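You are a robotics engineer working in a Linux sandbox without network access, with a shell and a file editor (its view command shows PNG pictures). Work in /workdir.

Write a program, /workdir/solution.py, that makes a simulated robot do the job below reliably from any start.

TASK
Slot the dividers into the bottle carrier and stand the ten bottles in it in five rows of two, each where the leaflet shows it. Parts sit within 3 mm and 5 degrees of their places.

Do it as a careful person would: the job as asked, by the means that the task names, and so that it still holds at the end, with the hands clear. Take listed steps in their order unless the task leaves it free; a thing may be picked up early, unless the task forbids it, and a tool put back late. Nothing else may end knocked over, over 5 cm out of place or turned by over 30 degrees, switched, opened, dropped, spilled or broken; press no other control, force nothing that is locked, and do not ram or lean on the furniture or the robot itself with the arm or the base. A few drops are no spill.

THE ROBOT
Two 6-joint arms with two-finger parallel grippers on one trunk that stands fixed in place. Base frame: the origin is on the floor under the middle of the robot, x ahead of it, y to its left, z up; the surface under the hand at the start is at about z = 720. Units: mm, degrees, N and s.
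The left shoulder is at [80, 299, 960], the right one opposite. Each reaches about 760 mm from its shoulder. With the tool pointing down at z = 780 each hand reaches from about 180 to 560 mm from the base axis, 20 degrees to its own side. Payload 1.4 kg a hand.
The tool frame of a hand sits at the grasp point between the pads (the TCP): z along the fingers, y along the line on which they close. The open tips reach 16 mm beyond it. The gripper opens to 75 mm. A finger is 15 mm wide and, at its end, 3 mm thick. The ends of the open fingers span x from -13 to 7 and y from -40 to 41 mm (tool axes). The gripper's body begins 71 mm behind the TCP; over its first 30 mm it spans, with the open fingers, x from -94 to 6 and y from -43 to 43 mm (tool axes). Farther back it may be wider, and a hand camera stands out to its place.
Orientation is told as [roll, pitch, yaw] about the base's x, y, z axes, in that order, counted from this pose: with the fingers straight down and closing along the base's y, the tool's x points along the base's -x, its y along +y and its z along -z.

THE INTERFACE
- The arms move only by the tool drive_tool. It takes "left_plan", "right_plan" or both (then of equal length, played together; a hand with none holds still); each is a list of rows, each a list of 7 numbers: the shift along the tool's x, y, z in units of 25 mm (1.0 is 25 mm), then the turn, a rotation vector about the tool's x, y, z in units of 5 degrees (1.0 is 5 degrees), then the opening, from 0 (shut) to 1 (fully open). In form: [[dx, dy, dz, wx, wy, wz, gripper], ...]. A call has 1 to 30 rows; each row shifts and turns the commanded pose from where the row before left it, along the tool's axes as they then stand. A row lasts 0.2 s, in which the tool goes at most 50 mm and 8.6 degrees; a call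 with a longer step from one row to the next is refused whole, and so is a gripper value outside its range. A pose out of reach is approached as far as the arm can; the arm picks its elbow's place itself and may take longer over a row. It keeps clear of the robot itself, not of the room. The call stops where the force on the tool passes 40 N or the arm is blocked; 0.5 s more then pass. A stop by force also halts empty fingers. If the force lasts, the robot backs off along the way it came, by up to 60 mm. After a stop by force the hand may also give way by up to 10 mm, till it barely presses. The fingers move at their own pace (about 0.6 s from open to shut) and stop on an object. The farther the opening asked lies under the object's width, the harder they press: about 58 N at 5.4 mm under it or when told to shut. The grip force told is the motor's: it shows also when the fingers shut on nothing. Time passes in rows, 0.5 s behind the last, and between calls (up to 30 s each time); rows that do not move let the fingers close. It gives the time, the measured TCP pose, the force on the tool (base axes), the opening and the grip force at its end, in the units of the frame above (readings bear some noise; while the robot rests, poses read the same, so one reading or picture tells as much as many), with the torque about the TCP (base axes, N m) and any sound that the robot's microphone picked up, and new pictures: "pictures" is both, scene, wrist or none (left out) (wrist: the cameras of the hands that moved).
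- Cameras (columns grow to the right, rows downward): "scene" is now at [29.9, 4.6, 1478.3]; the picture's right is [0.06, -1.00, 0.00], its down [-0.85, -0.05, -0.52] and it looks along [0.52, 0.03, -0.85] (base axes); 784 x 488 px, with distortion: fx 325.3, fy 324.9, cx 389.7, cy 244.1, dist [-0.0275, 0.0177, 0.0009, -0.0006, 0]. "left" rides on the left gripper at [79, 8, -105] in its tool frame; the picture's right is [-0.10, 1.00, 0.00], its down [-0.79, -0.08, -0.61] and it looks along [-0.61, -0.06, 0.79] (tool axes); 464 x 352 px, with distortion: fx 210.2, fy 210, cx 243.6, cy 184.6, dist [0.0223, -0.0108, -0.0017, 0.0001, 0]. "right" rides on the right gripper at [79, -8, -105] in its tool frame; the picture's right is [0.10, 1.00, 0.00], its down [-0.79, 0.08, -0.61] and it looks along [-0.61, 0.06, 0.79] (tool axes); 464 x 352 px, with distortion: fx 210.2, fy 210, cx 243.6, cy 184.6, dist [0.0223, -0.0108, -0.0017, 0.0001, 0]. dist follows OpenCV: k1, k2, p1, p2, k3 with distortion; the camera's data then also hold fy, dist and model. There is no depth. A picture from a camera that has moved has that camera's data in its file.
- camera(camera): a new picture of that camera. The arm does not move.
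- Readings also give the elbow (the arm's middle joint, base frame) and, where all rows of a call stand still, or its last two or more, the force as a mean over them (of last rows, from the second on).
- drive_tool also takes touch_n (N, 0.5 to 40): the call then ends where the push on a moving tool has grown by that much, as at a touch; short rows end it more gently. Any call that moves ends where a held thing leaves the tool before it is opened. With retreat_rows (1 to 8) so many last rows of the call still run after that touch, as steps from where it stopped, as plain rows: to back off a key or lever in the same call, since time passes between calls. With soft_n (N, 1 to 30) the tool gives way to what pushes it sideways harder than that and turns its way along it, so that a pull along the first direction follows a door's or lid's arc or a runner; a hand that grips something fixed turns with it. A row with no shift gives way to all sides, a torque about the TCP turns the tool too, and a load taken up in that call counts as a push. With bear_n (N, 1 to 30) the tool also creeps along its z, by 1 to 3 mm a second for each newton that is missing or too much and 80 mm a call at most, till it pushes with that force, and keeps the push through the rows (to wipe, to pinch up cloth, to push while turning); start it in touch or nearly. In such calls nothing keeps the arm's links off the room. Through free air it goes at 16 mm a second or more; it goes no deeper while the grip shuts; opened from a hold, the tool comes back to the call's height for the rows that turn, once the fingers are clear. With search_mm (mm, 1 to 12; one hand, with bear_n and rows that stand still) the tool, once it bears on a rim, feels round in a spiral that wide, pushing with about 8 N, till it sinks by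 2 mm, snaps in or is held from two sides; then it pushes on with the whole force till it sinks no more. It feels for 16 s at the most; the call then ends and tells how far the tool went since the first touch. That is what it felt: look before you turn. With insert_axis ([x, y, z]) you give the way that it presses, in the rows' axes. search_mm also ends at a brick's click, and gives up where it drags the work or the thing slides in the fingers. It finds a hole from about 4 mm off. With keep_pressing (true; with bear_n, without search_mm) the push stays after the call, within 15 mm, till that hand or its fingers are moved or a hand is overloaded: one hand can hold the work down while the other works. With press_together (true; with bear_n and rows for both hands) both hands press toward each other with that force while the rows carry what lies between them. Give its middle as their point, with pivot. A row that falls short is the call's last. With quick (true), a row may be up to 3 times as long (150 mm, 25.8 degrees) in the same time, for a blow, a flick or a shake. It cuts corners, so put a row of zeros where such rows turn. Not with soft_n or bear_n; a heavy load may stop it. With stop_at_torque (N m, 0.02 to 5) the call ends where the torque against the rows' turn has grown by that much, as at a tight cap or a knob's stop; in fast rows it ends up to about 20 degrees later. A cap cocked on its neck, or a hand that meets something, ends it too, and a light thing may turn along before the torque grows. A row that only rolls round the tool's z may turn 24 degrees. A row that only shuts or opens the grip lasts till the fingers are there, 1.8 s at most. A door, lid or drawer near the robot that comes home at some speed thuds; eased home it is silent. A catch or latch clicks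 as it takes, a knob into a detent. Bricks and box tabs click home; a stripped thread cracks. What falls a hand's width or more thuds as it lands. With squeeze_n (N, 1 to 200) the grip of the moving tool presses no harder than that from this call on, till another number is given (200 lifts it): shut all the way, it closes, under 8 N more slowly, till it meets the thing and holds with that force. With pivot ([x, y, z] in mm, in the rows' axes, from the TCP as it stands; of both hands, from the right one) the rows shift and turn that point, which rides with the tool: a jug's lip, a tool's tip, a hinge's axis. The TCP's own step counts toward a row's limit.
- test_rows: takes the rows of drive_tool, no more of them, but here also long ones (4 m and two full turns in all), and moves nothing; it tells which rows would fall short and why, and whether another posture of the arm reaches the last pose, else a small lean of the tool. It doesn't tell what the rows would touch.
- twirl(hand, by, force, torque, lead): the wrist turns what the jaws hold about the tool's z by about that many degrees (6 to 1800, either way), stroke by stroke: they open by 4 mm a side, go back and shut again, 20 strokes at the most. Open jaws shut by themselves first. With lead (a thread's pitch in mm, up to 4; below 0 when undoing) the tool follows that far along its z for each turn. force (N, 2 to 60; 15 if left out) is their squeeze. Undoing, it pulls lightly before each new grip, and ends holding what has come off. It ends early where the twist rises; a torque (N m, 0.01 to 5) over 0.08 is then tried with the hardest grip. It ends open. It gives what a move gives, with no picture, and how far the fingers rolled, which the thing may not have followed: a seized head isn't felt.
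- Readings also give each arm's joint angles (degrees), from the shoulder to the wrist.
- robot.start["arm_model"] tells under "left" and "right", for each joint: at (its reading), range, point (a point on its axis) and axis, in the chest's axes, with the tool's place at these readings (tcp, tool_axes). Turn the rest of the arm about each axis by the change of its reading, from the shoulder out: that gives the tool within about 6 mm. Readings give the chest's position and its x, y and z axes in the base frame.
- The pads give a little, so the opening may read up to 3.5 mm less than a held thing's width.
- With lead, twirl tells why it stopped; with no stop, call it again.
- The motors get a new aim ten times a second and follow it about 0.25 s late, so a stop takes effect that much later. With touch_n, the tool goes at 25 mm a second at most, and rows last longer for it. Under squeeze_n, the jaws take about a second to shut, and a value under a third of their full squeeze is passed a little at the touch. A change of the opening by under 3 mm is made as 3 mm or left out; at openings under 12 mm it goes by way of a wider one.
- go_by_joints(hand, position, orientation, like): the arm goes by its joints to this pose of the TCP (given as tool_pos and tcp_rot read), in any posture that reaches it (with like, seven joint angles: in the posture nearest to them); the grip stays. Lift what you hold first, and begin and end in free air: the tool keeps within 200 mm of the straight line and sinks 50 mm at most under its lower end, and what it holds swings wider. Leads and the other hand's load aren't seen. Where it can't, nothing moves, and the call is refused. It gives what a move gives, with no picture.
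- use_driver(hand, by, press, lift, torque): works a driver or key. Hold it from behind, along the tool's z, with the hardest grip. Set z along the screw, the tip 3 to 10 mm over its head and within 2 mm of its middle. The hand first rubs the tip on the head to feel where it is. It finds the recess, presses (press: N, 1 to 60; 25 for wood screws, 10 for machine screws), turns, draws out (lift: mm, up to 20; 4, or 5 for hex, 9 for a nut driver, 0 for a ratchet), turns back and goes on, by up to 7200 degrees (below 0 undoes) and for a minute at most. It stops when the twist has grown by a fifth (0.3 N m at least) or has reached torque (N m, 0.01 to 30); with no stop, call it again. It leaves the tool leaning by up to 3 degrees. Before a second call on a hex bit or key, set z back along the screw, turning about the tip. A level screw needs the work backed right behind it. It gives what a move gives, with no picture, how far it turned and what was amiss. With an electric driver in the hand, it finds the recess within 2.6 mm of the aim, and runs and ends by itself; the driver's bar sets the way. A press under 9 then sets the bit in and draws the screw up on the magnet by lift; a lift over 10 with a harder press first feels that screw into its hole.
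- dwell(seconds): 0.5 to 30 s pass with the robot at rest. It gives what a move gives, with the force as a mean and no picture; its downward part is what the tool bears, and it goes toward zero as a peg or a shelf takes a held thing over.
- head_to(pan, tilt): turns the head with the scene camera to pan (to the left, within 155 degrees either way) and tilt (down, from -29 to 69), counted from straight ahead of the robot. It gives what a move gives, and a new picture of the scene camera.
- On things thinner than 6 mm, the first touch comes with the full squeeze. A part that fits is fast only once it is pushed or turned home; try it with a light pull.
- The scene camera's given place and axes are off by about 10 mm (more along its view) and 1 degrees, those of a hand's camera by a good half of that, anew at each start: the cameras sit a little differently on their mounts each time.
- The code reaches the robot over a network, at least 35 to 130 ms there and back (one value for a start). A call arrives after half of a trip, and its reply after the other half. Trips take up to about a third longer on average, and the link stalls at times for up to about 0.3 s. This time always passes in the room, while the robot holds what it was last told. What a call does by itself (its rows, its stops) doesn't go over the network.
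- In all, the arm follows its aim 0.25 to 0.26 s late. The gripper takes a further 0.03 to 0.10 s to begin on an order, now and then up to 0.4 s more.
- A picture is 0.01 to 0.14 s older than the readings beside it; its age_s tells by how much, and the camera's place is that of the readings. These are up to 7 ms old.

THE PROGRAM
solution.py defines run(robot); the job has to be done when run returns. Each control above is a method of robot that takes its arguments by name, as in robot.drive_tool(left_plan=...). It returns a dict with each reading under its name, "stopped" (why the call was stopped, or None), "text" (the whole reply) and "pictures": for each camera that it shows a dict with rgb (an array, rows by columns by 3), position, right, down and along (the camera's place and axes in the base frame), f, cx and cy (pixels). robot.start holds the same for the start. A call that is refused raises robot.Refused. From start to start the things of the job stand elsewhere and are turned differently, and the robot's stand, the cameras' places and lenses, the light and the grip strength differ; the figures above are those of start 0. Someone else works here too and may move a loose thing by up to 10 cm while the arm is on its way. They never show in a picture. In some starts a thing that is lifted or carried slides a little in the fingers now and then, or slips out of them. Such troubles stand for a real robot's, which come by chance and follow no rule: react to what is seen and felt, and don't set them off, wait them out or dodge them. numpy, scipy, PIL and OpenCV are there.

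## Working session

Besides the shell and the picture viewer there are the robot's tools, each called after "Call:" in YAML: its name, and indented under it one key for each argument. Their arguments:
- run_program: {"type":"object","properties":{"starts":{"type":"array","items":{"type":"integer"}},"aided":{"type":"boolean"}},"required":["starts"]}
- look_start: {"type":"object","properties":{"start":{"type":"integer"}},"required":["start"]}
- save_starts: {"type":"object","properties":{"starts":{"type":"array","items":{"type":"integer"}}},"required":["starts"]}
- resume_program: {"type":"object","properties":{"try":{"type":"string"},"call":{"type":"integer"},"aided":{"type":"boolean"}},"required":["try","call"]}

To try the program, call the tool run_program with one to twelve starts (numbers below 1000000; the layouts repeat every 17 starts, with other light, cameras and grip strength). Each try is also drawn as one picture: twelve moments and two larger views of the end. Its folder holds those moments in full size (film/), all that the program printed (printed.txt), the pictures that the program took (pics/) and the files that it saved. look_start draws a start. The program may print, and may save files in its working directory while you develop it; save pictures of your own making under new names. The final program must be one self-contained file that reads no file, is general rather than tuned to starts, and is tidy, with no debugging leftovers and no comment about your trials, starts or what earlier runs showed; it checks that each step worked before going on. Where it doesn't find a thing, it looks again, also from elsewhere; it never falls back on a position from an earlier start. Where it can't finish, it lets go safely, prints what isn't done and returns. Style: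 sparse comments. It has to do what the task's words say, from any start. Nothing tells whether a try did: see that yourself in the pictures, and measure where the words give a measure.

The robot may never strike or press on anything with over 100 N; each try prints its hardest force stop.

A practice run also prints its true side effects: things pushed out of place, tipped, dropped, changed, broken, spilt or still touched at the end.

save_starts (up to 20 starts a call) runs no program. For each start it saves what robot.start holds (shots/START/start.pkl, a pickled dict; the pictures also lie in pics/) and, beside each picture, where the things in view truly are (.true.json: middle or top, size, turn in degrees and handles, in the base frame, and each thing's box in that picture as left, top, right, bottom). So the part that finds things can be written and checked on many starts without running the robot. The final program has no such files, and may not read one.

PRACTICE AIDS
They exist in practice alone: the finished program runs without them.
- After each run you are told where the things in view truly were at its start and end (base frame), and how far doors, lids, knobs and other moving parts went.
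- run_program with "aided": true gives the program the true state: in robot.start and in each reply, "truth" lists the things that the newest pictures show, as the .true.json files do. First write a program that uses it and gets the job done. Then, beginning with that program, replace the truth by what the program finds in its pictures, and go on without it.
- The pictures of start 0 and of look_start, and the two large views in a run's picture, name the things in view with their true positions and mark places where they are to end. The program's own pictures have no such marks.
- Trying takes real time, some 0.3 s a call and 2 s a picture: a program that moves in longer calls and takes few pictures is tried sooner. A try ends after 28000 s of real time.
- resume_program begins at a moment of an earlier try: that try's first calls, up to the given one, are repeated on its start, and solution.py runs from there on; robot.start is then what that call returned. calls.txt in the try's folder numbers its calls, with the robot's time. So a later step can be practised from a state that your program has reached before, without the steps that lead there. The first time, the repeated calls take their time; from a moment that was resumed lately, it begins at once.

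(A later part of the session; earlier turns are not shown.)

```bash
cd /workdir; cat src/h_hand.py
```

```text
# ---------------------------------------------------------------- handling

class Handler(Planner):
    """Picks things up and puts them down under the cameras' watch."""

    def steer(self, arm, aim, tolerance, rounds, landing=False):
        """Corrects the tool by sight until it, or the foot of its load, lies as at the pose aim().

        With landing, the error is judged as it will be once the shoulder has lowered the load.
        Gives the error that is left, as a multiple of the tolerance."""
        urge = np.zeros(6)
        for left in range(rounds, -1, -1):
            point = arm.held.local[:3, 3] if arm.held else np.zeros(3)
            goal, here = aim(), apply(arm.pose, point)
            error = np.r_[apply(goal, point) - here, turn_of(goal[:3, :3] @ arm.pose[:3, :3].T)]
            J = arm.chain.jacobian(arm.joints, here)[1]
            across = unit(goal[:3, 1] * (1, 1, 0))
            W = np.kron(np.eye(2), [np.cross(across, UP), across, UP])
            if landing:
                # A bottle that leans between the pads rights itself about its middle.
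                W[0] += W[4] * DEG * arm.held.shape.middle[2] * arm.held.shape.round
                W[:, 2] -= W @ J[:, 1] / J[2, 1]
            W /= np.array(tolerance)[:, None]
            miss = W @ error
            if landing:
                W[2, 2] = 1 / tolerance[2]
                miss[2] = (error[2] + tolerance[2] + 1) / tolerance[2]
            log('   steer', miss * tolerance) #dbg
            if abs(miss).max() < 1 or not left:
                return abs(miss).max()
            urge = self.nudge(arm, W @ J, miss, urge)
            if arm.held:
                self.check_hold(arm)
            else:
                self.look([arm])

    def expect(self, thing):
        thing.sure = (self.look()[thing] or 0) >= SEEN
        if not thing.sure:
            raise Trouble("the %s is not where it should be" % thing.name)

    def pick(self, thing, plan):
        arm, shape = plan.arm, thing.shape
        widest = 2 * shape.radius if shape.round and not upright(thing.pose) else shape.width
        log('PICK', thing.name, thing.at, arm.name, 'merit', plan.merit, 'at', plan.pick[:3, 3], 'tilt', np.arccos(-plan.pick[2, 2]) / DEG) #dbg
        above = shift(z=apply(thing.pose, shape.skin)[:, 2].max() + 30 - (thing.pose @ plan.pick)[2, 3])
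        goal, stance = above @ thing.pose @ plan.pick, self.carrier.pose
        self.bad_grips.append((arm, thing.pose @ plan.pick))
        self.travel(arm, goal, self.opening(shape, thing.pose))
        self.expect(thing)
        if max(distance(above @ thing.pose @ plan.pick, goal), distance(self.carrier.pose, stance)) > 30:
            raise Trouble("the %s or the carrier has moved" % thing.name)
        self.steer(arm, lambda: above @ thing.pose @ plan.pick, (8, (arm.opening - widest) / 4, 12, 4, 4, 4), 2)
        self.glide(arm, thing.pose @ plan.pick)
        self.look([arm])
        if self.steer(arm, lambda: thing.pose @ plan.pick, (2.5, 2, 3, 1.5, 2.5, 5 if shape.round else 1.5), 5) > 2:
            raise Trouble("the hand does not get to the %s" % thing.name)
        self.seize(thing, arm, widest)

    def seize(self, thing, arm, widest):
        """Shuts the fingers on the thing and lifts it."""
        self.grip(arm, 0)
        log('  gripped', arm.width, thing.shape.width, DBG['last'][arm.name + '_gripper_force']) #dbg
        if not max(thing.shape.width - 6, 0.8) < arm.width < widest + 2:
            raise Trouble("the grip missed the %s" % thing.name)
        self.bad_grips.clear()
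        self.attach(thing, arm)
        self.glide(arm, shift(z=self.rise(thing.pose)) @ arm.pose, learn=False)
        self.check_hold(arm)

    def attach(self, thing, arm):
        """The pads centre the thing and square it up; its other errors stay."""
        T = inv(arm.pose) @ thing.pose
        pinch = apply(inv(T), (0, 0, 0)) * ((0, 0, 1) if thing.shape.round else (1, 0, 1))
        axis = T[:3, 2 if thing.shape.round else 1]
        square = unit(axis * ((1, 0, 1) if thing.shape.round else (0, 1, 0)))
        R = turn(np.cross(axis, square) / DEG) @ T[:3, :3]
        arm.held = thing
        thing.put(arm.pose @ pose(R, apply(T, pinch) * (1, 0, 1) - R @ pinch), arm, (1, 0.6, 1, 0.4, 0.6, 0.4), arm.pose)

    def detach(self, arm):
        """The thing settles: a bottle on its foot, a divider down its grooves."""
        thing, T, arm.held = arm.held, arm.held.pose, None
        parent, level = (self.carrier, TABLE + FLOOR) if self.inside(T) else (None, TABLE)
        seats = self.carrier.pose @ np.array([slot @ S for slot in SLOTS for S in spin(DIVIDER.spins)])
        seat = seats[distance(seats, T).argmin()]
        if thing.shape.round and upright(T):
            thing.put(shift(*T[:2, 3], level), parent, (1.5, 1.5, 0.2, 0.05, 0.05, 0))
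        elif not thing.shape.round and upright(T) and (abs(inv(seat) @ T)[:3, 3] < (12, 5, 20)).all():
            thing.put(seat, parent, (0.6, 0.5, 3, 0.5, 0.5, 0.3))
        else:
            thing.put(T, parent, (4, 4, 4, 3, 3, 3))

    def check_hold(self, arm):
        """Measures anew how the thing lies in the fingers, since it may have slid or turned there."""
        thing = arm.held
        before = thing.local #dbg
        if arm.width < thing.shape.width / 6:
            raise Trouble("the %s has left the hand" % thing.name)
        R, give = thing.local[:3, :3].T, 0.5 if thing.shape.round else 1.5
        root = np.zeros((6, 4))
        root[:3, :2], root[:3, 2] = give * R[:, ::2], 2.5 * thing.pose[2, :3]
        root[:, 3] = np.r_[R @ np.cross((0, 1, 0), thing.local[:3, 3]) * DEG, R[:, 1]]
        self.belief.loosen(thing.slot, root)
        qualities = self.look()
        if qualities[self.carrier] is not None and qualities[self.carrier] < SEEN and self.inside(thing.pose):
            raise Trouble("the carrier is not where it was")
        if (quality := qualities[thing]) is None:
            log('  hold out of sight') #dbg
            return
        if quality < 0.6:
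            turned = arm.pose @ pose(turn(box((0,), range(-42, 43, 6), (0,)))) @ thing.local
            poses = [shift(z=z) @ T for T in turned for z in (0, -10)]
            quality = self.belief.choose(thing, self.views, poses, (4, 4, 4, 2, 2, 1), max(quality + 0.04, SEEN), arm) or quality
        log('  hold', quality, 'slid', (inv(before) @ thing.local)[:3, 3], turn_of((inv(before) @ thing.local)[:3, :3]), 'w', arm.width, bias(self, arm)) #dbg
        if quality < SEEN:
            raise Trouble("the %s is not seen in the hand" % thing.name)

    def unclasp(self, arm, by):
        self.detach(arm)
        self.relax(arm)
        self.grip(arm, arm.width + by)

    def release(self, arm):
        """Lets go of the held thing and draws the hand off."""
        thing = arm.held
        self.unclasp(arm, 11)
        self.glide(arm, shift(z=apply(thing.pose, thing.shape.skin)[:, 2].max() + 32 - arm.pose[2, 3]) @ arm.pose)
        self.expect(thing)

    def carry(self, arm, place):
        """Brings the held thing over the pose place(). Gives the tool's pose as a function of the thing's height."""
        thing = arm.held

        def aim(z):
            return shift(z=z) @ place() @ plan.put @ inv(plan.pick) @ inv(thing.local)

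        for _ in range(3):
            plan = self.plan_held(arm, place())
            if plan.merit < -20:
                raise Trouble("the %s cannot be brought to its place" % thing.name)
            if self.inside(place()):
                self.watch(plan, thing, place())
            else:
                self.make_way(plan, thing.pose, place())
            goal = aim(self.rise(place()))
            self.travel(arm, goal)
            self.check_hold(arm)
            if distance(aim(self.rise(place())), goal) < 20:
                return aim
        raise Trouble("the place of the %s keeps moving" % thing.name)

    def stand(self, arm, place):
        thing = arm.held #dbg
        self.set_down(arm, place)
        self.release(arm)
        log('STOOD', thing.name, *rel(self, thing, inv(self.carrier.pose) @ place())[:4]) #dbg

    def regrip(self, arm, place, goal):
        """Rests a divider and takes it anew to suit its goal. It cannot topple, since it stays between the fingers."""
        thing = arm.held
        self.set_down(arm, place)
        grips = thing.local @ spin(thing.shape.spins) @ self.plan(thing, place(), goal).pick
        meant = grips[grips[:, 1, 1].argmax()]
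        log('REGRIP', meant[:3, 3], turn_of(meant[:3, :3])) #dbg
        self.unclasp(arm, 8)
        self.glide(arm, arm.pose @ pose(turn(turn_of(meant[:3, :3]) * (0, 1, 0)), meant[:3, 3] * (1, 0, 1)), 4)
        self.seize(thing, arm, thing.shape.width)

    def set_down(self, arm, place):
        """Sets the held thing down at the pose place()."""
        thing, in_cell, aim = arm.held, self.inside(place()), self.carry(arm, place)
        log('STAND', thing.name) #dbg
        if in_cell:
            for height, lower in ((self.rise(place()), 42), (42, 6)):
                if self.steer(arm, lambda: aim(height), (2.2, 2.2, 8, 1.2, 1.2, 5), 5) > 1.8:
                    raise Trouble("the %s does not get over its cell" % thing.name)
                self.lower(arm, aim, lower)
            self.steer(arm, lambda: aim(0), (0.8, 0.8, 3.5, 1.2, 1.2, 6), 8, landing=True)
            self.land(arm, aim)
        else:
            self.bad_spots.append(apply(place(), thing.shape.middle))
            if self.clearance(place(), thing.shape.skin, self.obstacles(arm), 0) < 10:
                raise Trouble("the spot for the %s is no longer free" % thing.name)
            self.lower(arm, aim, 8)
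            self.steer(arm, lambda: aim(0), (8, 8, 6, 2, 2, 8), 3, landing=True)
            self.land(arm, aim)
            self.bad_spots.pop()

    def lower(self, arm, aim, height):
        self.glide(arm, aim(height), 7, learn=False)
        self.check_hold(arm)
        if arm.pose[2, 3] > aim(height + 12)[2, 3] or not upright(aim(height) @ inv(arm.pose)):
            raise Trouble("the %s is caught on something" % arm.held.name)

    def sink(self, arm, depth):
        """Lowers the tool by the shoulder alone, the one move that keeps to its line. The soft wrist yields to a touch."""
        shoulder, rate = np.eye(6)[1], -arm.chain.jacobian(arm.joints)[1][2, 1]
        goal = arm.q + max(depth, 0) / rate * shoulder
        for push in (1.3, 1.6, 1.9):
            lead = arm.lead(push * shoulder)
            self.drive(arm, [(arm.q + goal) / 2 + lead] + 3 * [goal + lead] + [goal + arm.lead(0)])
            if (goal - arm.q)[1] * rate < 1.5:
                break

    def land(self, arm, aim):
        self.sink(arm, arm.pose[2, 3] - aim(0)[2, 3])
        log('   land', 'left', ((arm.pose - aim(0)) @ arm.held.local)[:3, 3]) #dbg
        if arm.pose[2, 3] - aim(0)[2, 3] > 7:
            raise Trouble("the %s does not go down" % arm.held.name)

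    def rock(self, arm):
        """Sways the wrist, so that a divider that bears on the rim finds its grooves."""
        sway = np.linalg.solve(arm.chain.jacobian(arm.joints)[1][(0, 1, 5), 3:], np.r_[arm.pose[:2, 1], 0])
        sway = np.r_[0, 0, 0, sway / abs(sway).max()]
        self.drive(arm, [arm.command + k * sway for k in (1, 1.8, 2.4, 0, -1, -1.8, -2.4, -3, 1, 2, 2.8, 3.4, 0)])

    def slot_in(self, arm, place):
        """Lowers the held divider down its grooves to the pose place()."""
        thing, aim, mouth = arm.held, self.carry(arm, place), WALL - FLOOR
        slot = inv(self.carrier.pose) @ place() #dbg
        log('SLOT', slot[1, 3]) #dbg

        def entered():
            return arm.pose[2, 3] < aim(mouth - 4)[2, 3]

        for _ in range(4):
            self.glide(arm, aim(mouth + 7), 5)
            self.check_hold(arm)
            self.steer(arm, lambda: aim(mouth), (1.2, 0.7, 4, 1.5, 1.2, 0.6), 7, landing=True)
            self.sink(arm, arm.pose[2, 3] - aim(mouth - 12)[2, 3])
            log('  sunk', entered(), *rel(self, thing, slot)[:2]) #dbg
            if not entered():
                self.rock(arm)
            self.check_hold(arm)
            log('  entered', *rel(self, thing, slot)) #dbg
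            if entered() and upright(thing.pose):
                break
        else:
            raise Trouble("the divider does not enter its grooves")
        low = np.clip(TABLE + 10 - apply(aim(0), hand_skin(5))[:, 2].min(), 0, SLIDE)
        for push in (3, 10, 20):
            self.glide(arm, aim(low - push), 5, learn=False)
            self.check_hold(arm)
            log('  down', *rel(self, thing, slot)) #dbg
            if thing.at[2] < TABLE + FLOOR + low + 1.5:
                break
        self.release(arm)
        log('SLOTTED', *rel(self, thing, slot)) #dbg
```

```bash
cd /workdir; cat src/a_geo.py src/b_models.py
```

```text
"""Slots the dividers into the bottle carrier and stands the ten bottles in it as the leaflet shows.

One Kalman filter holds the cameras' mounts, the arms' joint errors and the pose of every thing.
It is fed by matching the things' model edges in the pictures. Units: mm, degrees, N.
"""
from collections import Counter, namedtuple
from contextlib import suppress
from functools import cache, cached_property
from itertools import product

import cv2
import numpy as np
from scipy.linalg import block_diag
from scipy.spatial import ConvexHull
from scipy.spatial.transform import Rotation

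TABLE = 720.0
DEG = np.pi / 180
UP = np.array([0.0, 0.0, 1.0])
norm = np.linalg.norm


# ---------------------------------------------------------------- geometry

def turn(vector):
    vector = np.asarray(vector, float)
    return Rotation.from_rotvec(vector.reshape(-1, 3) * DEG).as_matrix().reshape(vector.shape + (3,))


def turn_of(R):
    return Rotation.from_matrix(R.reshape(-1, 3, 3)).as_rotvec().reshape(R.shape[:-1]) / DEG


def pose(R=np.eye(3), p=(0, 0, 0)):
    p = np.asarray(p, float)
    T = np.zeros(np.broadcast_shapes(R.shape[:-2], p.shape[:-1]) + (4, 4))
    T[..., :3, :3], T[..., :3, 3], T[..., 3, 3] = R, p, 1
    return T


def shift(x=0.0, y=0.0, z=0.0):
    return pose(p=(x, y, z))


def spin(yaw):
    return pose(turn(np.multiply.outer(yaw, UP)))


def tool(p, yaw=0.0, tilt=0.0):
    """Tool pose whose fingers lean from straight down toward the heading yaw."""
    return pose(turn([0, 0, yaw]) @ turn([0, 180 - tilt, 0]), p)


def inv(T):
    return np.linalg.inv(T)


def apply(T, points):
    return np.asarray(points, float) @ np.swapaxes(T[..., :3, :3], -1, -2) + (
        T[:3, 3] if T.ndim == 2 else T[..., None, :3, 3])


def unit(v):
    return v / np.maximum(norm(v, axis=-1, keepdims=True), 1e-9)


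def upright(T):
    return T[2, 2] > np.cos(8 * DEG)


def twists(axes, points):
    """Columns of (speed at the origin, spin) for one degree about each axis through its point."""
    return np.hstack([np.cross(points, axes), axes]).T * DEG


def box(x, y, z):
    return np.array(list(product(x, y, z)), float)


def prism(radius, z0, z1, x=0.0):
    a = np.arange(12) * 30 * DEG
    return np.array([(x + 1.02 * radius * np.cos(t), 1.02 * radius * np.sin(t), z) for z in (z0, z1) for t in a])


def solids_of(hulls):
    """Convex solids as rows of 14 planes; a plane is negative on its inner side."""
    return np.array([np.resize(np.unique(ConvexHull(h).equations.round(5), axis=0), (14, 4)) for h in hulls])


def skin_of(hulls, step):
    """Points spread along the edges of convex solids."""
    points = []
    for h in hulls:
        pairs = {tuple(sorted(p)) for s in ConvexHull(h).simplices for p in (s[:2], s[1:], s[::2])}
        points += [np.linspace(h[i], h[j], int(norm(h[i] - h[j]) / step) + 2) for i, j in sorted(pairs)]
    points = np.vstack(hulls + points)
    return points[np.unique((points / (0.7 * step)).round(), axis=0, return_index=True)[1]]


def heights(solids, points):
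    flat = solids.reshape(-1, 4).astype(np.float32)
    return (flat[:, :3] @ points.T.astype(np.float32) + flat[:, 3:]).reshape(len(solids), 14, len(points))


def hidden(solids, eye, points, grow):
    """Which points lie behind one of the solids, grown by that much, as seen from the eye."""
    a, b = heights(solids, points) - grow, heights(solids, eye[None]) - grow
    t = a / np.where(a == b, 1e-9, a - b)
    enter = np.where(a > 0, np.where(b > 0, 2, t), 0).max(1)
    leave = np.where((a <= 0) & (b > 0), t, 1).min(1)
    return (enter < leave).any(0)


# ---------------------------------------------------------------- shapes

# Outlines of the left hand's shut fingers as its camera sees them: finger, start, end.
FINGER_EDGES = np.array([
    (-1, 6.02, -2.21, 12.78, 6.11, -6.91, -13.61), (-1, 6.54, -6.59, -13.27, 6.35, -23.74, -53.66),
    (-1, 6.13, -23.97, -53.61, 4.58, -25.31, -61.58), (-1, 0.62, -24.46, -61.11, -45.72, -24.76, -60.82),
    (-1, -58.16, -2.81, -42.8, -10.19, 0.33, 10.54), (-1, -9.28, -0.31, 13.47, -0.47, -0.15, 16.38),
    (1, 5.95, 6.96, -14.25, 6.03, 2.19, 11.8), (1, 5.93, 22.22, -49.63, 6.39, 7.03, -14.37),
    (1, 3.49, 23.92, -70.18, 3.44, 23.98, -55.5), (1, -40.31, 24.92, -67.6, -1.45, 24.8, -67.75),
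    (1, -8.55, -1.02, 10.35, -51.39, 1.7, -36.75), (1, 6.04, -11.97, -63.13, 6.11, -32.77, -63.2),
    (1, 0.65, -0.61, 15.28, -8.08, -0.74, 10.96)])
FINGER_TIP = np.vstack([box((0,), (0, 2.5), (16.3,)), box((6, -10), (0, 2.6), (13,)), box((6, -33), (0, 7), (-14,))])
FINGER_ROOT = np.vstack([box((6, -33), (0, 7), (-14,)), box((6, -70), (0, 24.5), (-53, -68))])
HAND_BODY = [box((-94, 6), (-50, 50), (-62, -88)), prism(32, -88, -200, -44)]
HAND_CAMERA = [box((-15, 80), (-12, 12), (-114, -136)), box((77, 112), (-25, 25), (-106, -142))]
HAND_BALLS = np.array([(-44, 0, -190), (-44, 0, -135), (-44, 0, -75), (-20, 0, -25), (0, 0, 0), (45, 0, -125), (95, 0, -124)])
BALL_RADII = np.array([40, 45, 68, 52, 42, 25, 35] + [70, 80, 80, 70, 50, 45, 45])
LINK, ELBOW = prism(45, -30, 290), box((-42, 42), (0, 72), (12, 110))
LINKS = solids_of([LINK]), solids_of([LINK, ELBOW])


def hand_hulls(width):
    fingers = [(part + (0, width / 2, 0)) * (1, s, 1) for s in (-1, 1) for part in (FINGER_TIP, FINGER_ROOT)]
    return fingers + HAND_BODY + HAND_CAMERA


class Shape:
    """Edges are rows of: start, end, direction of the brighter side."""
    round = False
    spins = (0, 180)
    width, weight = 5.0, 0.35

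    def __init__(self, hulls, edges=(), colour=None, paint=(), grips=()):
        self.solids, self.skin = solids_of(hulls), skin_of(hulls, 22)
        self.height = self.skin[:, 2].max()
        self.middle = UP * self.height / 2
        self.lines = np.array([list(e) + [(0, 0, 0)] * (5 - len(e)) for e in edges], float)
        self.colour, self.paint, self.grips = colour, np.array(paint, float), np.array(grips)
        self.all_grips = self.grips

    def edges(self, eye):
        """An edge that comes with its two faces' normals counts only where it is an outline."""
        facing = ((eye - self.lines[:, :1]) * self.lines[:, 3:]).sum(2)
        return self.lines[facing.prod(1) <= 0, :3]

    def hides(self, eye, points):
        return hidden(self.solids, eye, points, -0.3)

    def painted(self, eye):
        return self.paint[~self.hides(eye, self.paint)]


class Bottle(Shape):
    round = True
    spins = range(0, 360, 10)

    def __init__(self, profile, seams, neck, weight, colour):
        self.profile = np.array([(0, 0)] + profile + [(0, profile[-1][1] + 0.01)], float)
        self.seams, self.weight = np.array(seams, float).reshape(-1, 3), weight
        r, z = self.profile.T
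        self.radius, self.width = r.max(), 2 * self.radius_at(neck + 8)
        self.shoulder = z[r > self.radius - 3].max()
        hulls = [prism(self.radius, 0, min(self.shoulder + 3, z[-1]))]
        if z[-1] > self.shoulder + 3:
            hulls.append(prism(r[z > self.shoulder + 2].max(), self.shoulder, z[-1]))
        hands = [tool((-3, 0, 0), 0, tilt) for tilt in range(-84, 85, 7)]
        grips = [shift(z=neck - apply(T, FINGER_TIP)[:, 2].min()) @ T for T in hands]
        waist = [tool(UP * 65, 0, s * tilt) @ shift(z=3) for s in (-1, 1) for tilt in range(50, 141, 10)]
        super().__init__(hulls, colour=colour, grips=grips[4:-2])
        self.all_grips = np.array(grips + waist)

    def radius_at(self, z):
        return np.interp(z, self.profile[:, 1], self.profile[:, 0])

    def edges(self, eye):
        def ring(rz, a):
            return np.stack([rz[:, 0] * np.cos(a), rz[:, 0] * np.sin(a), rz[:, 1]], 1)

        p, far, toward = self.profile, norm(eye[:2]) + 1e-6, np.arctan2(eye[1], eye[0])
        dr, dz = np.diff(p, axis=0).T
        limit = (p[:-1, 0] + dr / np.maximum(dz, 1e-6) * (eye[2] - p[:-1, 1])) / far
        side = np.flatnonzero(abs(limit) < 1)
        half = np.arccos(limit[side])
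        lines = [(ring(p[side], toward + s * half), ring(p[side + 1], toward + s * half)) for s in (-1, 1)]
        a = np.arange(48) * 7.5 * DEG
        seen = np.cos(a) > limit[:, None]
        rim = (seen[:-1] != seen[1:]) & (dr[:-1] * dz[1:] > dz[:-1] * dr[1:])[:, None]
        i, k = np.nonzero(rim)
        lines.append([ring(p[i + 1], toward + a[k] + s * 3.75 * DEG) for s in (-1, 1)])
        lines = [np.stack([u, v, 0 * u], 1) for u, v in lines]
        for seam in self.seams:
            face = min(np.searchsorted(p[:, 1], seam[1]), len(seen)) - 1
            shown = seen[face] & (np.cos(a) > 0.45) & (seen[-1] | (seam[1] < self.height - 3))
            angles = toward + a[seen[-1] if seam[1] >= self.height else shown]
            u, v = (ring(np.tile(seam, (len(angles), 1)), angles + s * 3.75 * DEG) for s in (-1, 1))
            lines.append(np.stack([u, v, 0 * u + seam[2] * UP], 1))
        return np.vstack(lines)

    def silhouettes(self, middles, axes, eye):
        """For many poses at once: a rough closed outline, and points within it."""
        z, a = np.linspace(3, self.height - 1, 13), np.arange(30, 180, 30) * DEG
        r = self.radius_at(z)
        top, foot = (np.c_[s * r[i] * np.cos(a), -s * r[i] * np.sin(a), z[i] + 0 * a] for i, s in ((-1, 1), (0, -1)))
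        side = np.c_[r, 0 * z, z]
        outline = np.vstack([side, top, side[::-1] * (-1, 1, 1), foot, side[:1]])
        within = box((-14, 0, 14), (0,), np.linspace(8, self.shoulder - 6, 6))
        across = unit(np.cross(axes, middles - eye))
        away = np.cross(across, axes) * np.sign((axes * (middles - eye)).sum(1, keepdims=True))
        return [middles[:, None] + (p - self.middle) @ np.stack([across, away, axes], 1) for p in (outline, within)]

    def hides(self, eye, points):
        ray = points[:, None] + unit(eye - points)[:, None] * np.arange(3, 150, 4.0)[:, None]
        return (norm(ray[..., :2], axis=2) < self.radius_at(ray[..., 2]) - 0.3).any(1)

    def painted(self, eye):
        a, z = np.meshgrid(np.arctan2(eye[1], eye[0]) + np.linspace(-0.8, 0.8, 4), np.linspace(15, self.shoulder - 6, 8))
        r = self.radius_at(z)
        return np.stack([r * np.cos(a), r * np.sin(a), z], 2).reshape(-1, 3)


def tint(red, blue, brightness, gloss=0.0):
    """Mean and spread of the logarithms of red over green, blue over green and brightness."""
    return (red, blue, brightness), (0.055 + gloss + 0.1 * abs(red), 0.055 + gloss + 0.15 * abs(blue), 0.33)


FLOOR, WALL, HANDLE = 10.0, 69.0, 101.1
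GROOVES = (91.5, 30.5, -30.5, -91.5)
ANY = (0, 0, 0)


def carrier_shape():
    """x points away from the labelled wall, y along the carrier."""
    edges = [((-70.2, -21, 15.7), (-70.2, 21, 15.7), UP), ((-70.2, -21, 62), (-70.2, 21, 62), -UP)]
    hulls = [box((-69.4, 69.4), (-160, 160), (-8, FLOOR)), box((-3.5, 3.5), (-159, 159), (2, 38.7))]
    stops = (153,) + GROOVES + (-153,)
    for s in (-1, 1):
        x, y = np.array([s, 0, 0]), np.array([0, s, 0])
        hulls += [box((60.2 * s, 69.6 * s), (-160, 160), (2, WALL)), box((-69.6, 69.6), (150.3 * s, 159.7 * s), (2, 61)),
                  box((-69.6, 69.6), (151.8 * s, 158.5 * s), (85.5, HANDLE))]
        edges += [((69.9 * s, -147, 68.7), (69.9 * s, 147, 68.7), -x), ((3.5 * s, -147, 38.7), (3.5 * s, 147, 38.7), -x),
                  ((69.4 * s, -157, 2.2), (69.4 * s, 157, 2.2)), ((-67, 160.5 * s, 2.2), (67, 160.5 * s, 2.2)),
                  ((-70.2, 23.1 * s, 17), (-70.2, 23.1 * s, 60), -y)]
        edges += [((60.2 * s, a - 8, 69.2), (60.2 * s, b + 8, 69.2), x) for a, b in zip(stops, stops[1:])]
        for t in (-1, 1):
            face, bar = (155 + 4.7 * t) * s, (155.15 + 3.35 * t) * s
            hulls.append(box((42.3 * t, 69.6 * t), (150.3 * s, 159.7 * s), (2, 85.5)))
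            edges += [((-65, bar, HANDLE), (65, bar, HANDLE), ANY, t * y, UP),
                      ((-40, bar, 85.5), (40, bar, 85.5), ANY, t * y, -UP), ((-40, face, 61), (40, face, 61)),
                      ((-42.3, face, 63), (-42.3, face, 80)), ((42.3, face, 63), (42.3, face, 80)),
                      ((69.6 * t, 160 * s, 3), (69.6 * t, 160 * s, 81), ANY, (t, 0, 0), y),
                      ((69.6 * t, 150.2 * s, 72), (69.6 * t, 150.2 * s, 83), ANY, (t, 0, 0), -y)]
            edges += [((60 * s, g + 3.3 * t, 14), (60 * s, g + 3.3 * t, 60), (0, t, 0)) for g in GROOVES]
    return Shape(hulls, edges, tint(0.28, -0.4, 0), box((-65, 65), (-122, -61, 0, 61, 122), (WALL,)))


def divider_shape():
    """x points along the divider, whose origin is the middle of its foot."""
    edges = []
    for s in (-1, 1):
        y = 2.4 * s
        edges += [((-57, y, 71), (57, y, 71), (0, -s, 0)), ((62 * s, -1, 70.9), (62 * s, 1, 70.9), ANY, (s, 0, 0), UP)]
        for t in (-1, 1):
            edges += [((63.3 * t, y, 8), (63.3 * t, y, 66), ANY, (t, 0, 0), (0, s, 0)), ((10 * t, y, -0.8), (56 * t, y, -0.8)),
                      ((5 * t, y, 6), (5 * t, y, 28), ANY, (-t, 0, 0), (0, s, 0))]
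    paint = np.vstack([box((-48, -24, 0, 24, 48), (-2.4, 2.4), (42, 60)), box((-48, -24, 0, 24, 48), (0,), (71,))])
    grips = [tool((x, 0, 61), 0, tilt) for x in (0, -20, -40) for tilt in range(0, 71, 5)]
    return Shape([box((-63.3, 63.3), (-2.4, 2.4), (0, 71))], edges, tint(0.22, -0.38, -0.1), paint, grips)


CARRIER, DIVIDER = carrier_shape(), divider_shape()

# A bottle: profile as (radius, height), seams as (radius, height, brighter side), how low to grip, weight, colour.
WAISTED = ([(24, 0), (24.6, 3.6), (24.5, 27.3), (21.4, 57.4), (22.7, 72), (24.9, 95.2), (24, 102.7), (16, 123.6),
            (19.4, 124.2), (19.3, 146.8), (18.5, 148.1)], [(18.6, 147.9, 0)], 124, 1.8)
FLASK = ([(22.8, 0), (23.3, 2.9), (23.4, 150.4), (22.5, 151.4)], [(23.4, 125.4, 1), (23.6, 123.5, -1), (19.8, 151.8, 0)],
         126, 2.65)
BOTTLES = {
    "black": Bottle([(22.5, 0), (25.3, 1.9), (25.6, 41.2), (24.6, 48), (24.4, 66.4), (25.5, 72.5), (25.9, 92.9),
                     (24.9, 100.8), (15.6, 115.4), (18.9, 117.1), (18.8, 136.5), (11.9, 137.6), (11.9, 153.1),
                     (10.9, 154.1)], [], 116, 1.8, tint(0.06, -0.13, -1.22, 0.04)),
    "pink": Bottle([(22.2, 0), (26, 2.9), (26, 93.5), (24.6, 96.3), (24.3, 117.9), (23.2, 119.3), (19, 119.6),
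                    (16.9, 126.7), (11, 132.4), (3.5, 135)], [], 99, 0.85, tint(0.28, -0.06, 0)),
    "green": Bottle(*WAISTED, tint(-0.44, -0.93, -0.45, 0.03)),
    "blue": Bottle([(23, 0), (24.8, 2.8), (25, 95.1), (24.5, 99.1), (24.3, 115.5), (22.8, 117.1), (13, 117.3),
                    (12.8, 129.4), (9.6, 134.8), (3.2, 138.1)], [], 97, 1.8, tint(-0.22, 0.24, -0.25)),
    "coral": Bottle(*FLASK, tint(0.78, 0.01, 0)),
    "lilac": Bottle(*WAISTED, tint(0.12, 0.14, -0.35)),
    "purple": Bottle(*FLASK, tint(0.5, 0.58, -0.55)),
    "white": Bottle([(20.9, 0), (23.9, 2.5), (24, 115.8), (24.5, 119), (24.3, 148), (23, 149.5)], [(24.8, 117.6, 1)],
                    125, 2.1, tint(0, -0.04, -0.05)),
    "yellow": Bottle([(21.1, 0), (24.3, 1.5), (24.9, 99.8), (21.9, 104), (21.8, 120.7), (21.1, 121.2)], [(21.7, 120.8, 0)],
                     106, 1.65, tint(0.08, -0.83, -0.25)),
    "grey": Bottle([(24.3, 0), (24.8, 3.9), (25.3, 100), (25.2, 124.2), (24, 125.2)], [(25.6, 101.4, 1)],
                   104, 1.65, tint(-0.07, 0.03, -0.55)),
}

# The leaflet's steps: the bottles of each pair of cells, at the back and at the labelled wall.
LEAFLET = (("black", "pink"), ("green", "blue"), ("coral", "lilac"), ("purple", "white"), ("yellow", "grey"))
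CELLS = {name: shift(x, 122.2 - 61 * i, FLOOR) for i, pair in enumerate(LEAFLET) for name, x in zip(pair, (32, -31.5))}
SLOTS = [shift(0, y, FLOOR) for y in GROOVES]
```

```bash
cd /workdir; cat src/c_vision.py
```

```text
# ---------------------------------------------------------------- seeing

SEEN, SWELL = 0.42, 0.8
BLACK, WOOD = 12, (120, 92, 60)


class View:
    """One picture and the frame of the camera that took it."""

    def __init__(self, picture, camera):
        self.picture, self.camera = picture, camera
        self.rgb = np.maximum((np.float32(picture["rgb"]) + BLACK) * camera.boost - BLACK, 0)
        self.size = np.array(self.rgb.shape[1::-1])

    @cached_property
    def light(self):
        return cv2.GaussianBlur((self.rgb / 255) ** 2.2 + 0.01, (0, 0), 0.6 * self.camera.blur)

    @cached_property
    def gradients(self):
        """Slopes of brightness and of two hues, taken in linear light so that blur does not shift an edge."""
        around = cv2.GaussianBlur(self.light, (0, 0), 6)
        balance = around.mean(2, keepdims=True) / around
        mix = np.float32([[0.33, 0.9, 0.45], [0.34, -0.9, 0.45], [0.33, 0, -0.9]])
        return [cv2.Scharr(self.light, -1, *order) * balance @ mix for order in ((1, 0), (0, 1))]

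    @cached_property
    def gain(self):
        return 0.8 / cv2.GaussianBlur(self.light.mean(2), (0, 0), 1.5)

    @cached_property
    def colours(self):
        image = np.log(cv2.GaussianBlur(self.rgb, (0, 0), 0.8 * self.camera.blur) + BLACK)
        r, g, b = np.moveaxis(image, 2, 0)
        return np.dstack([r - g, b - g, image.max(2) - np.log(140)])

    @cached_property
    def edge_maps(self):
        """For each of twelve directions, how near a pixel lies to an edge across that direction."""
        gx, gy = (cv2.GaussianBlur(g, (0, 0), 0.7) for g in self.gradients)
        maps = []
        for a in np.arange(12) * 15 * DEG:
            c, s = float(np.cos(a)), float(np.sin(a))
            across, along = norm(gx * c + gy * s, axis=2), norm(gy * c - gx * s, axis=2)
            sides = [cv2.warpAffine(across, np.float32([[1, 0, k * c], [0, 1, k * s]]), across.shape[::-1]) for k in (-1, 1)]
            ridge = edge_strength(across, along, self.gain) * (across >= np.maximum(*sides))
            maps.append(cv2.GaussianBlur(cv2.dilate(ridge, np.ones((3, 3))), (0, 0), 0.9))
        return np.array(maps)

    def project(self, points):
        p, local = self.picture, apply(inv(self.camera.pose), points)
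        depth = np.maximum(local[..., 2], 1)
        x, y = local[..., 0] / depth, local[..., 1] / depth
        r = np.minimum(x * x + y * y, 3)
        k1, k2, p1, p2, k3 = p.get("dist", (0,) * 5)
        s = 1 + r * (k1 + r * (k2 + r * k3))
        u, v = np.clip(x, -2, 2), np.clip(y, -2, 2)
        return np.stack([p["f"] * (x * s + 2 * p1 * u * v + p2 * (r + 2 * u * u)) + p["cx"],
                         p.get("fy", p["f"]) * (y * s + 2 * p2 * u * v + p1 * (r + 2 * v * v)) + p["cy"]], -1)

    def inside(self, uv):
        return ((uv > 3) & (uv < self.size - 4)).all(-1)

    def pixels(self, uv):
        uv = np.clip(uv + 0.5, 0, self.size - 1).astype(int)
        return uv[..., 1], uv[..., 0]

    def likeness(self, uv, colour):
        off = (self.colours[self.pixels(uv)] - colour[0]) / colour[1]
        return 1 / (1 + ((off ** 2).sum(-1) / 9) ** 2)

    def spread(self, lines, eye, step):
        """Points about step pixels apart on the edges, with their tangents and brighter sides."""
        a, b, bright = np.moveaxis(lines, 1, 0)
        ends = np.r_[0, np.cumsum(norm(unit(a - eye) - unit(b - eye), axis=1) * self.picture["f"] / step + 1e-9)]
        at = np.interp(np.arange(0.5, ends[-1]), ends, np.arange(len(ends)))
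        i = at.astype(int)
        near, far = (at - i) * norm(a - eye, axis=1)[i], (i + 1 - at) * norm(b - eye, axis=1)[i]
        return a[i] + (b - a)[i] * (near / (near + far))[:, None], unit(b - a)[i], bright[i]

    def trace(self, points, tangents, bright, swell=0):
        """Pixels, normals and polarities of edge points, and their motion along the normal for a twist and a swell."""
        uv = self.project(points)
        slope = (self.project(points[:, None] + 0.01 * np.eye(3)) - uv[:, None]) * 100
        t = unit((slope * tangents[:, :, None]).sum(1))
        normals = np.stack([t[:, 1], -t[:, 0]], 1)
        d = (slope * normals[:, None]).sum(2)
        return uv, normals, np.sign((d * bright).sum(1)), np.c_[d, np.cross(points, d), (d * swell).sum(1)]

    def candidates(self, uv, normals, polarity, reach):
        """Offsets and strengths of the clearest edges along each normal."""
        s = np.arange(-reach - 0.5, reach + 0.51, 0.5)
        n, t = normals[:, None], normals[:, None, ::-1] * (-1, 1)
        grids = [(uv[:, None] + s[:, None] * n + o * t).astype(np.float32) for o in (-1.5, 0, 1.5)]
        gx, gy = (sum(cv2.remap(g, m, None, cv2.INTER_CUBIC) for m in grids) / 3 for g in self.gradients)
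        signed = gx * n[..., :1] + gy * n[..., 1:]
        across, along = norm(signed, axis=2), norm(gx * t[..., :1] + gy * t[..., 1:], axis=2)
        a, b, c = across[:, :-2], across[:, 1:-1], across[:, 2:]
        peak = (b > a) & (b >= c) & (signed[:, 1:-1, 0] * polarity[:, None] >= 0)
        strength = peak * edge_strength(across, along, cv2.remap(self.gain, grids[1], None, cv2.INTER_LINEAR))[:, 1:-1]
        offset = peak * (s[1:-1] + 0.25 * (a - c) / np.minimum(a - 2 * b + c, -1e-6))
        best = np.argsort(-strength, 1)[:, :3 + min(reach // 6, 4)]
        return np.take_along_axis(offset, best, 1), np.take_along_axis(strength, best, 1)


def edge_strength(across, along, gain):
    e = (gain * np.maximum(across - 1.5 * along, 0)) ** 2
    return e / (e + 4)


def sector_of(x, y):
    return (np.arctan2(y, x) / DEG / 15).round().astype(int) % 12


def assign(expected, offsets, strengths, sigma):
    """Soft choice among edge candidates: offset, weight and log likelihood of each point."""
    w = strengths * np.exp(-0.5 * np.minimum(((offsets - expected[..., None]) / sigma) ** 2, 60))
    total = w.sum(-1)
    return (w * offsets).sum(-1) / (total + 1e-12), total / (total + 0.15), np.log1p(total / 0.15)


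def best_match(A, offsets, strengths, weight, wide):
    """The likeliest motion A z of the edge points, for z drawn from a unit normal."""
    A, offsets, strengths, weight = (np.float32(v) for v in (A, offsets, strengths, weight))
    z = np.float32(np.random.default_rng(0).normal(size=(300 if wide > 8 else 60 if wide else 1, A.shape[1])))
    z[0] = 0
    sigmas = (4, 3, 3) * (wide > 8) + (2, 2, 1.5) * (wide > 0) + (1.3, 1, 0.8, 0.7, 0.7)
    for i, sigma in enumerate(sigmas):
        m, w, gain = assign(z @ A.T, offsets, strengths, sigma)
        keep = np.argsort(0.5 * (z * z).sum(1) - gain @ weight)[:max(6, int(len(z) * (0.6 if i else 1)))]
        w = w[keep] * weight / sigma ** 2
        z = np.linalg.solve((A.T * w[:, None]) @ A + np.eye(len(A.T), dtype="f"), ((w * m[keep]) @ A)[..., None])[..., 0]
    return A @ z[0]


class Frame:
    """An uncertain pose relative to a parent; its errors are mm and degrees in its own axes."""

    def __init__(self, belief, local, parent=None):
        self.belief, self.local, self.parent = belief, local, parent
        self.slot = belief.add(self, 6)

    @property
    def pose(self):
        return self.parent.pose @ self.local if self.parent else self.local

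    @property
    def at(self):
        return self.pose[:3, 3]

    def correct(self, error):
        self.local = self.local @ pose(turn(error[3:]), error[:3])

    def motion(self):
        M = self.parent.motion() if self.parent else np.zeros((6, len(self.belief.cov)))
        R = self.pose[:3, :3]
        M[:, self.slot] = np.hstack([np.vstack([R, 0 * R]), twists(R.T, self.at)])
        return M

    def loosen(self, spread, axes=None, anew=False):
        """Adds doubt, given along the frame's own axes or those of another pose."""
        R = np.eye(3) if axes is None else self.pose[:3, :3].T @ axes[:3, :3]
        self.belief.loosen(self.slot, np.kron(np.eye(2), R) * spread, anew)

    def put(self, T, parent, spread, axes=np.eye(4)):
        self.parent, self.local = parent, inv(parent.pose) @ T if parent else T
        self.loosen(spread, axes, anew=True)


class Camera(Frame):
    """A camera's pictures are boosted, colour by colour, so that the table's wood has about its usual tint."""

    def __init__(self, belief, picture, mount=np.eye(4), parent=None):
        R = turn(turn_of(np.array([picture[k] for k in ("right", "down", "along")]).T))
        super().__init__(belief, inv(mount) @ pose(R, picture["position"]), parent)
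        self.boost = self.blur = 1
        view = View(picture, self)
        uv = view.project(box(range(400, 900, 8), range(-450, 600, 8), (TABLE,)))
        rgb = view.rgb[view.pixels(uv[view.inside(uv)])]
        shades = np.log((rgb + BLACK) / np.add(WOOD, BLACK))
        casts = shades - shades[:, 1:2]
        wood, clipped = (abs(casts) < (0.3, 1, 0.2)).all(1), rgb.max(1) > 250
        if np.count_nonzero(wood & ~clipped) > 30:
            level, cast = np.median(shades[wood, 1]), np.median(casts[wood & ~clipped], axis=0)
            self.boost = np.float32(np.exp(np.clip(level, -0.12, 0.12) - level + np.clip(cast, -0.015, 0.015) - cast))
            self.blur = max(float(self.boost.mean()), 1) ** 0.4


class Thing(Frame):
    def __init__(self, belief, name, shape):
        super().__init__(belief, np.eye(4))
        self.name, self.shape, self.known, self.sure = name, shape, False, True
        self.cap_evidence = None

    def motion(self):
        M = super().motion()
        if self.shape.round:
            M[:, self.slot.stop - 1] = 0
        return M

    @property
    def middle(self):
        return apply(self.pose, self.shape.middle)

    def solids(self):
        return self.shape.solids @ inv(self.pose)


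class Belief:
    """The Kalman filter over all frames."""

    def __init__(self):
        self.frames, self.cov, self.things, self.arms = [], np.zeros((0, 0)), [], []

    def add(self, frame, size):
        self.frames.append(frame)
        self.cov = np.pad(self.cov, (0, size))
        return slice(len(self.cov) - size, len(self.cov))

    def loosen(self, slot, root, anew=False):
        if anew:
            self.cov[slot] = self.cov[:, slot] = 0
        self.cov[slot, slot] += root @ root.T

    def save(self):
        return [f.local for f in self.frames], self.cov.copy()

    def restore(self, saved, error=None):
        self.cov = saved[1].copy()
        for frame, local in zip(self.frames, saved[0]):
            frame.local = local
            if error is not None:
                frame.correct(error[frame.slot])

    def screens(self, thing, view, riders=True):
        """Solids that may hide the thing in that view; riders are the things that stand in it."""
        others = [t for t in self.things if t.known and t is not thing and (riders or t.parent is not thing)]
        return np.vstack([t.solids() for t in others] +
                         [a.solids()[:6 if a.camera is view.camera else None] for a in self.arms])

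    def outline(self, shape, T, view, screens, step=4):
        """The edge points in sight. Shading makes a round thing look thicker or thinner: that is its swell."""
        eye = apply(inv(T), view.camera.at)
        local, tangents, bright = view.spread(shape.edges(eye), eye, step)
        points = apply(T, local)
        ok = view.inside(view.project(points))
        ok[ok] = ~shape.hides(eye, local[ok]) & ~hidden(screens, view.camera.at, points[ok], 2)
        swell = SWELL * shape.round * unit(local * (1, 1, 0))
        return points[ok], *(v[ok] @ T[:3, :3].T for v in (tangents, bright, swell))

    def match(self, pairs, trace, fresh=False, trust=1.0):
        """Iterated update from the edges that trace(frame, view) expects. Gives their number and the share found."""
        saved, error = self.save(), np.zeros(len(self.cov))
        for attempt in range(4):
            parts = [(frame, view, *trace(frame, view)) for frame, view in pairs]
            parts = [p for p in parts if len(p[2]) >= 6]
            if not parts:
                self.restore(saved)
                return 0, 0.0
            J = np.vstack([d[:, :6] @ (frame.motion() - view.camera.motion()) for frame, view, _, _, _, d in parts])
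            weight = np.concatenate([np.full(len(p[2]), min(0.5, 40 / len(p[2]))) for p in parts])
            used = np.flatnonzero(abs(J).max(0) > 1e-9)
            values, vectors = np.linalg.eigh(self.cov[np.ix_(used, used)])
            A = J[:, used] @ vectors * np.sqrt(abs(values))
            A = A @ np.linalg.eigh(A.T @ A)[1][:, -14:]
            doubt = 0 if attempt else float(np.percentile(norm(A, axis=1), 80))
            doubt *= doubt > 1
            found = [view.candidates(uv, n, sign, int(min(4 + 2.5 * doubt, 50))) for _, view, uv, n, sign, _ in parts]
            offsets, strengths = (np.vstack(c) for c in zip(*found))
            moved = best_match(A, offsets, strengths, weight, doubt)
            m, w, _ = assign(moved, offsets, strengths, 0.7)
            if fresh and not attempt:
                pairs[0][0].loosen((60, 60, 0, 0, 0, 20), np.eye(4))
                saved = self.save()
            swells = block_diag(*(p[5][:, 6:] for p in parts))
            JW, SW = (M.T * (trust * w * weight / 0.5 ** 2) for M in (J, swells))
            JW -= JW @ swells @ np.linalg.solve(np.eye(len(parts)) + SW @ swells, SW)
            cov = np.linalg.solve(np.eye(len(error)) + self.cov @ (JW @ J), self.cov)
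            error = cov @ (JW @ (m + J @ error))
            self.restore(saved, error)
            if abs(moved).max() < 1.5:
                break
        self.cov = (cov + cov.T) / 2
        return len(w), float(np.average(w, weights=weight))

    def tracer(self, pairs, step=4):
        screens = {pair: self.screens(*pair) for pair in pairs}
        return lambda thing, view: view.trace(*self.outline(thing.shape, thing.pose, view, screens[thing, view], step))

    def locate(self, view):
        """Roughly places a hand's camera by all things at once. Tells whether the view can be trusted."""
        pairs = [(t, view) for t in self.things if t.known and t.parent not in self.arms]
        trace, saved, arm = self.tracer(pairs, 6), self.save(), view.camera.parent
        for doubt, need in ((0, 0.55), (1.2, 0.62)):
            arm.doubt(doubt)
            count, share = self.match(pairs, trace, trust=0.1)
            log('    locate', arm.name, doubt, count, share) if share < 0.62 or doubt else 0 #dbg
            if count >= 40 and share >= need or arm.calibrated and count >= 20 and share >= 0.7:
                arm.calibrated = True
                return True
            self.restore(saved)
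        return arm.calibrated

    def colour_share(self, thing, views):
        likeness = []
        for view in views:
            points = apply(thing.pose, thing.shape.painted(apply(inv(thing.pose), view.camera.at)))
            uv = view.project(points)
            ok = view.inside(uv) & ~hidden(self.screens(thing, view), view.camera.at, points, 2)
            likeness += list(view.likeness(uv[ok], thing.shape.colour))
        return np.mean(likeness) if len(likeness) > 3 else 0.7

    def seam_share(self, thing, views):
        """How clearly the seam of a bottle's cap shows where it is expected."""
        found = [0] * 4
        for view in views:
            edges = self.outline(thing.shape, thing.pose, view, self.screens(thing, view), 3)
            seam = edges[2].any(1)
            if seam.any():
                uv, normals, polarity, _ = view.trace(*(e[seam] for e in edges))
                found += list(assign(np.zeros(len(uv)), *view.candidates(uv, normals, polarity, 4), 1)[1])
        return np.mean(found)

    def fit(self, thing, views, fresh=False):
        """Updates the thing if the pictures show it about where it is believed to be.

        Gives the quality of the match, or None if too little of the thing is in sight."""
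        saved, pairs = self.save(), [(thing, view) for view in views]
        count, share = self.match(pairs, self.tracer(pairs), fresh)
        colour = 1 if thing.parent in self.arms else (0.3 if fresh else 0.45) + self.colour_share(thing, views)
        quality = share * min(colour, 1) if count >= 15 else None
        if (quality or 0) < SEEN:
            self.restore(saved)
        return quality

    def scan(self, thing, views, stances, centre, reach):
        """The best poses of the thing, in one of the stances, within reach (in x and y) of the centre."""
        shape, screens, found = thing.shape, [self.screens(thing, v, riders=False) for v in views], []
        grid = box(np.arange(-38, 40, 4), np.arange(-38, 40, 4), (0,))
        tiles = box(*(c + 80 * (np.arange(n) - (n - 1) / 2) for c, n in zip(centre, np.ceil(np.divide(reach, 40)))), (0,))
        for tile, stance in product(tiles, stances):
            T, paint = pose(p=tile) @ stance, []
            for view, screen in zip(views, screens):
                if view.inside(view.project(T[:3, 3] + box((-60, 60), (-60, 60), (0, 80)))).any():
                    points = apply(T, shape.painted(apply(inv(T), view.camera.at)))
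                    points = points[view.inside(view.project(points)) & ~hidden(screen, view.camera.at, points, 0)]
                    paint.append(view.likeness(view.project(grid[:, None] + points), shape.colour))
            paint = np.hstack(paint + [np.zeros((len(grid), 1))]).mean(1)
            moves, paint = grid[paint > 0.5], paint[paint > 0.5]
            if not len(moves):
                continue
            edges = [np.zeros((len(moves), 6))]
            for view, screen in zip(views, screens):
                points, tangents, bright, _ = self.outline(shape, T, view, screen, 10 if shape is CARRIER else 5)
                normals = view.trace(points, tangents, bright)[1]
                edges.append(view.edge_maps[(sector_of(*normals.T), *view.pixels(view.project(moves[:, None] + points)))])
            score = np.hstack(edges).mean(1) * np.minimum(1, 0.2 + paint)
            while score.max() > 0.3:
                found.append((score.max(), pose(p=moves[score.argmax()]) @ T))
                score[norm(moves - moves[score.argmax()], axis=1) < 25] = 0
        best = []
        for _, T in sorted(found, key=lambda f: -f[0]):
            if len(best) < 50 and all(norm(T[:3, 3] - other[:3, 3]) > 14 for other in best):
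                best.append(T)
        return best

    def hunt(self, thing, views, centre, reach):
        """The best poses of a bottle that lies or leans in any way, found by a random search."""
        shape, rng, cell = thing.shape, np.random.default_rng(0), 14
        ranges = [np.arange(c - r - 70, c + r + 70, cell) for c, r in zip(centre, reach)] + [TABLE + cell * np.arange(1, 12)]
        grid, size = box(*ranges), [len(r) for r in ranges]
        shown = [~np.hstack([hidden(self.screens(thing, v), v.camera.at, part, 0) for part in np.array_split(grid, 20)])
                 & v.inside(v.project(grid)) for v in views]

        def cells(points):
            return np.ravel_multi_index(((points - grid[0]) / cell).round().astype(int).T, size, mode="clip").T

        def rest(axes):
            return TABLE + shape.radius * norm(axes[:, :2], axis=1) + shape.middle[2] * abs(axes[:, 2])

        def score(middles, axes):
            total = -0.03 * np.maximum(rest(axes) - 5 - middles[:, 2], 0) - (axes[:, 2] > np.cos(10 * DEG))
            for view, seen in zip(views, shown):
                outline, within = shape.silhouettes(middles, axes, view.camera.at)
                uv = view.project(outline)
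                du, dv = np.diff(uv, axis=1).T
                edges = view.edge_maps[(sector_of(dv.T, -du.T), *view.pixels((uv[:, 1:] + uv[:, :-1]) / 2))]
                total += (seen[cells(outline[:, 1:])] * (edges - 0.2)).mean(1)
                total += 0.6 * (seen[cells(within)] * (view.likeness(view.project(within), shape.colour) - 0.55)).mean(1)
            return total

        odds = np.exp(4 * sum(seen * (v.likeness(v.project(grid), shape.colour) - 0.5) for v, seen in zip(views, shown)))
        odds = np.maximum(odds - 1, 1e-9)
        flat = np.arange(16000) % 2
        middles = rng.choice(grid, len(flat), p=odds / odds.sum()) + rng.uniform(-7, 7, (len(flat), 3))
        axes = unit(rng.normal(size=middles.shape) * (1 - np.outer(flat, UP)))
        middles[:, 2] = np.where(flat, rest(axes) + 2, np.maximum(middles[:, 2], rest(axes)))
        scores = score(middles, axes)
        for count, step in zip(np.geomspace(400, 40, 16).astype(int), np.geomspace(9, 1.5, 16)):
            keep = np.argsort(-scores)[:count]
            moves = step * rng.normal(size=(2, 12, count, 3)) * np.linspace(0, 1.2, 12)[:, None, None]
            middles = (middles[keep] + moves[0]).reshape(-1, 3)
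            axes = unit(axes[keep] * np.where(np.arange(12) == 1, -1, 1)[:, None, None] + moves[1] / 60).reshape(-1, 3)
            scores = score(middles, axes)
            best = scores.reshape(12, count).argmax(0) * count + np.arange(count)
            middles, axes, scores = middles[best], axes[best], scores[best]
        found = []
        for i in np.argsort(-scores):
            if scores[i] > 0.1 and all(norm(middles[i] - middles[j]) + 60 * norm(axes[i] - axes[j]) > 15 for j in found):
                found.append(i)
        return [pose(turn(180 * unit(axes[i] + UP)), middles[i] - shape.middle[2] * axes[i]) for i in found[:8]]

    def choose(self, thing, views, poses, spread, need=0.5, parent=None):
        """Fits the thing from each of the poses and keeps the best match, if that is good enough."""
        saved, before, best = self.save(), thing.parent, (need, None)
        for T in poses:
            thing.put(T, parent, spread)
            quality = self.fit(thing, views, fresh=parent is None) or 0
            if quality > best[0] and not self.overlaps(thing):
                best = quality, self.save()
            self.restore(saved)
        if best[1] is None:
            thing.parent = before
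            return 0
        self.restore(best[1])
        thing.known = True
        return best[0]

    def taken(self, thing, T):
        """Whether another thing of the same shape is known to be at about that pose."""
        twins = [t for t in self.things if t.known and t is not thing and t.shape is thing.shape]
        return any((abs(apply(inv(t.pose), T[:3, 3])) < (115, 18, 60)).all() for t in twins)

    def overlaps(self, thing):
        points = apply(thing.pose, thing.shape.skin)
        for other in self.things:
            if other.known and other is not thing:
                if norm(other.middle - thing.middle) < 20 or heights(other.solids(), points).max(1).min() < -5.5:
                    return True
        return self.taken(thing, thing.pose)
```

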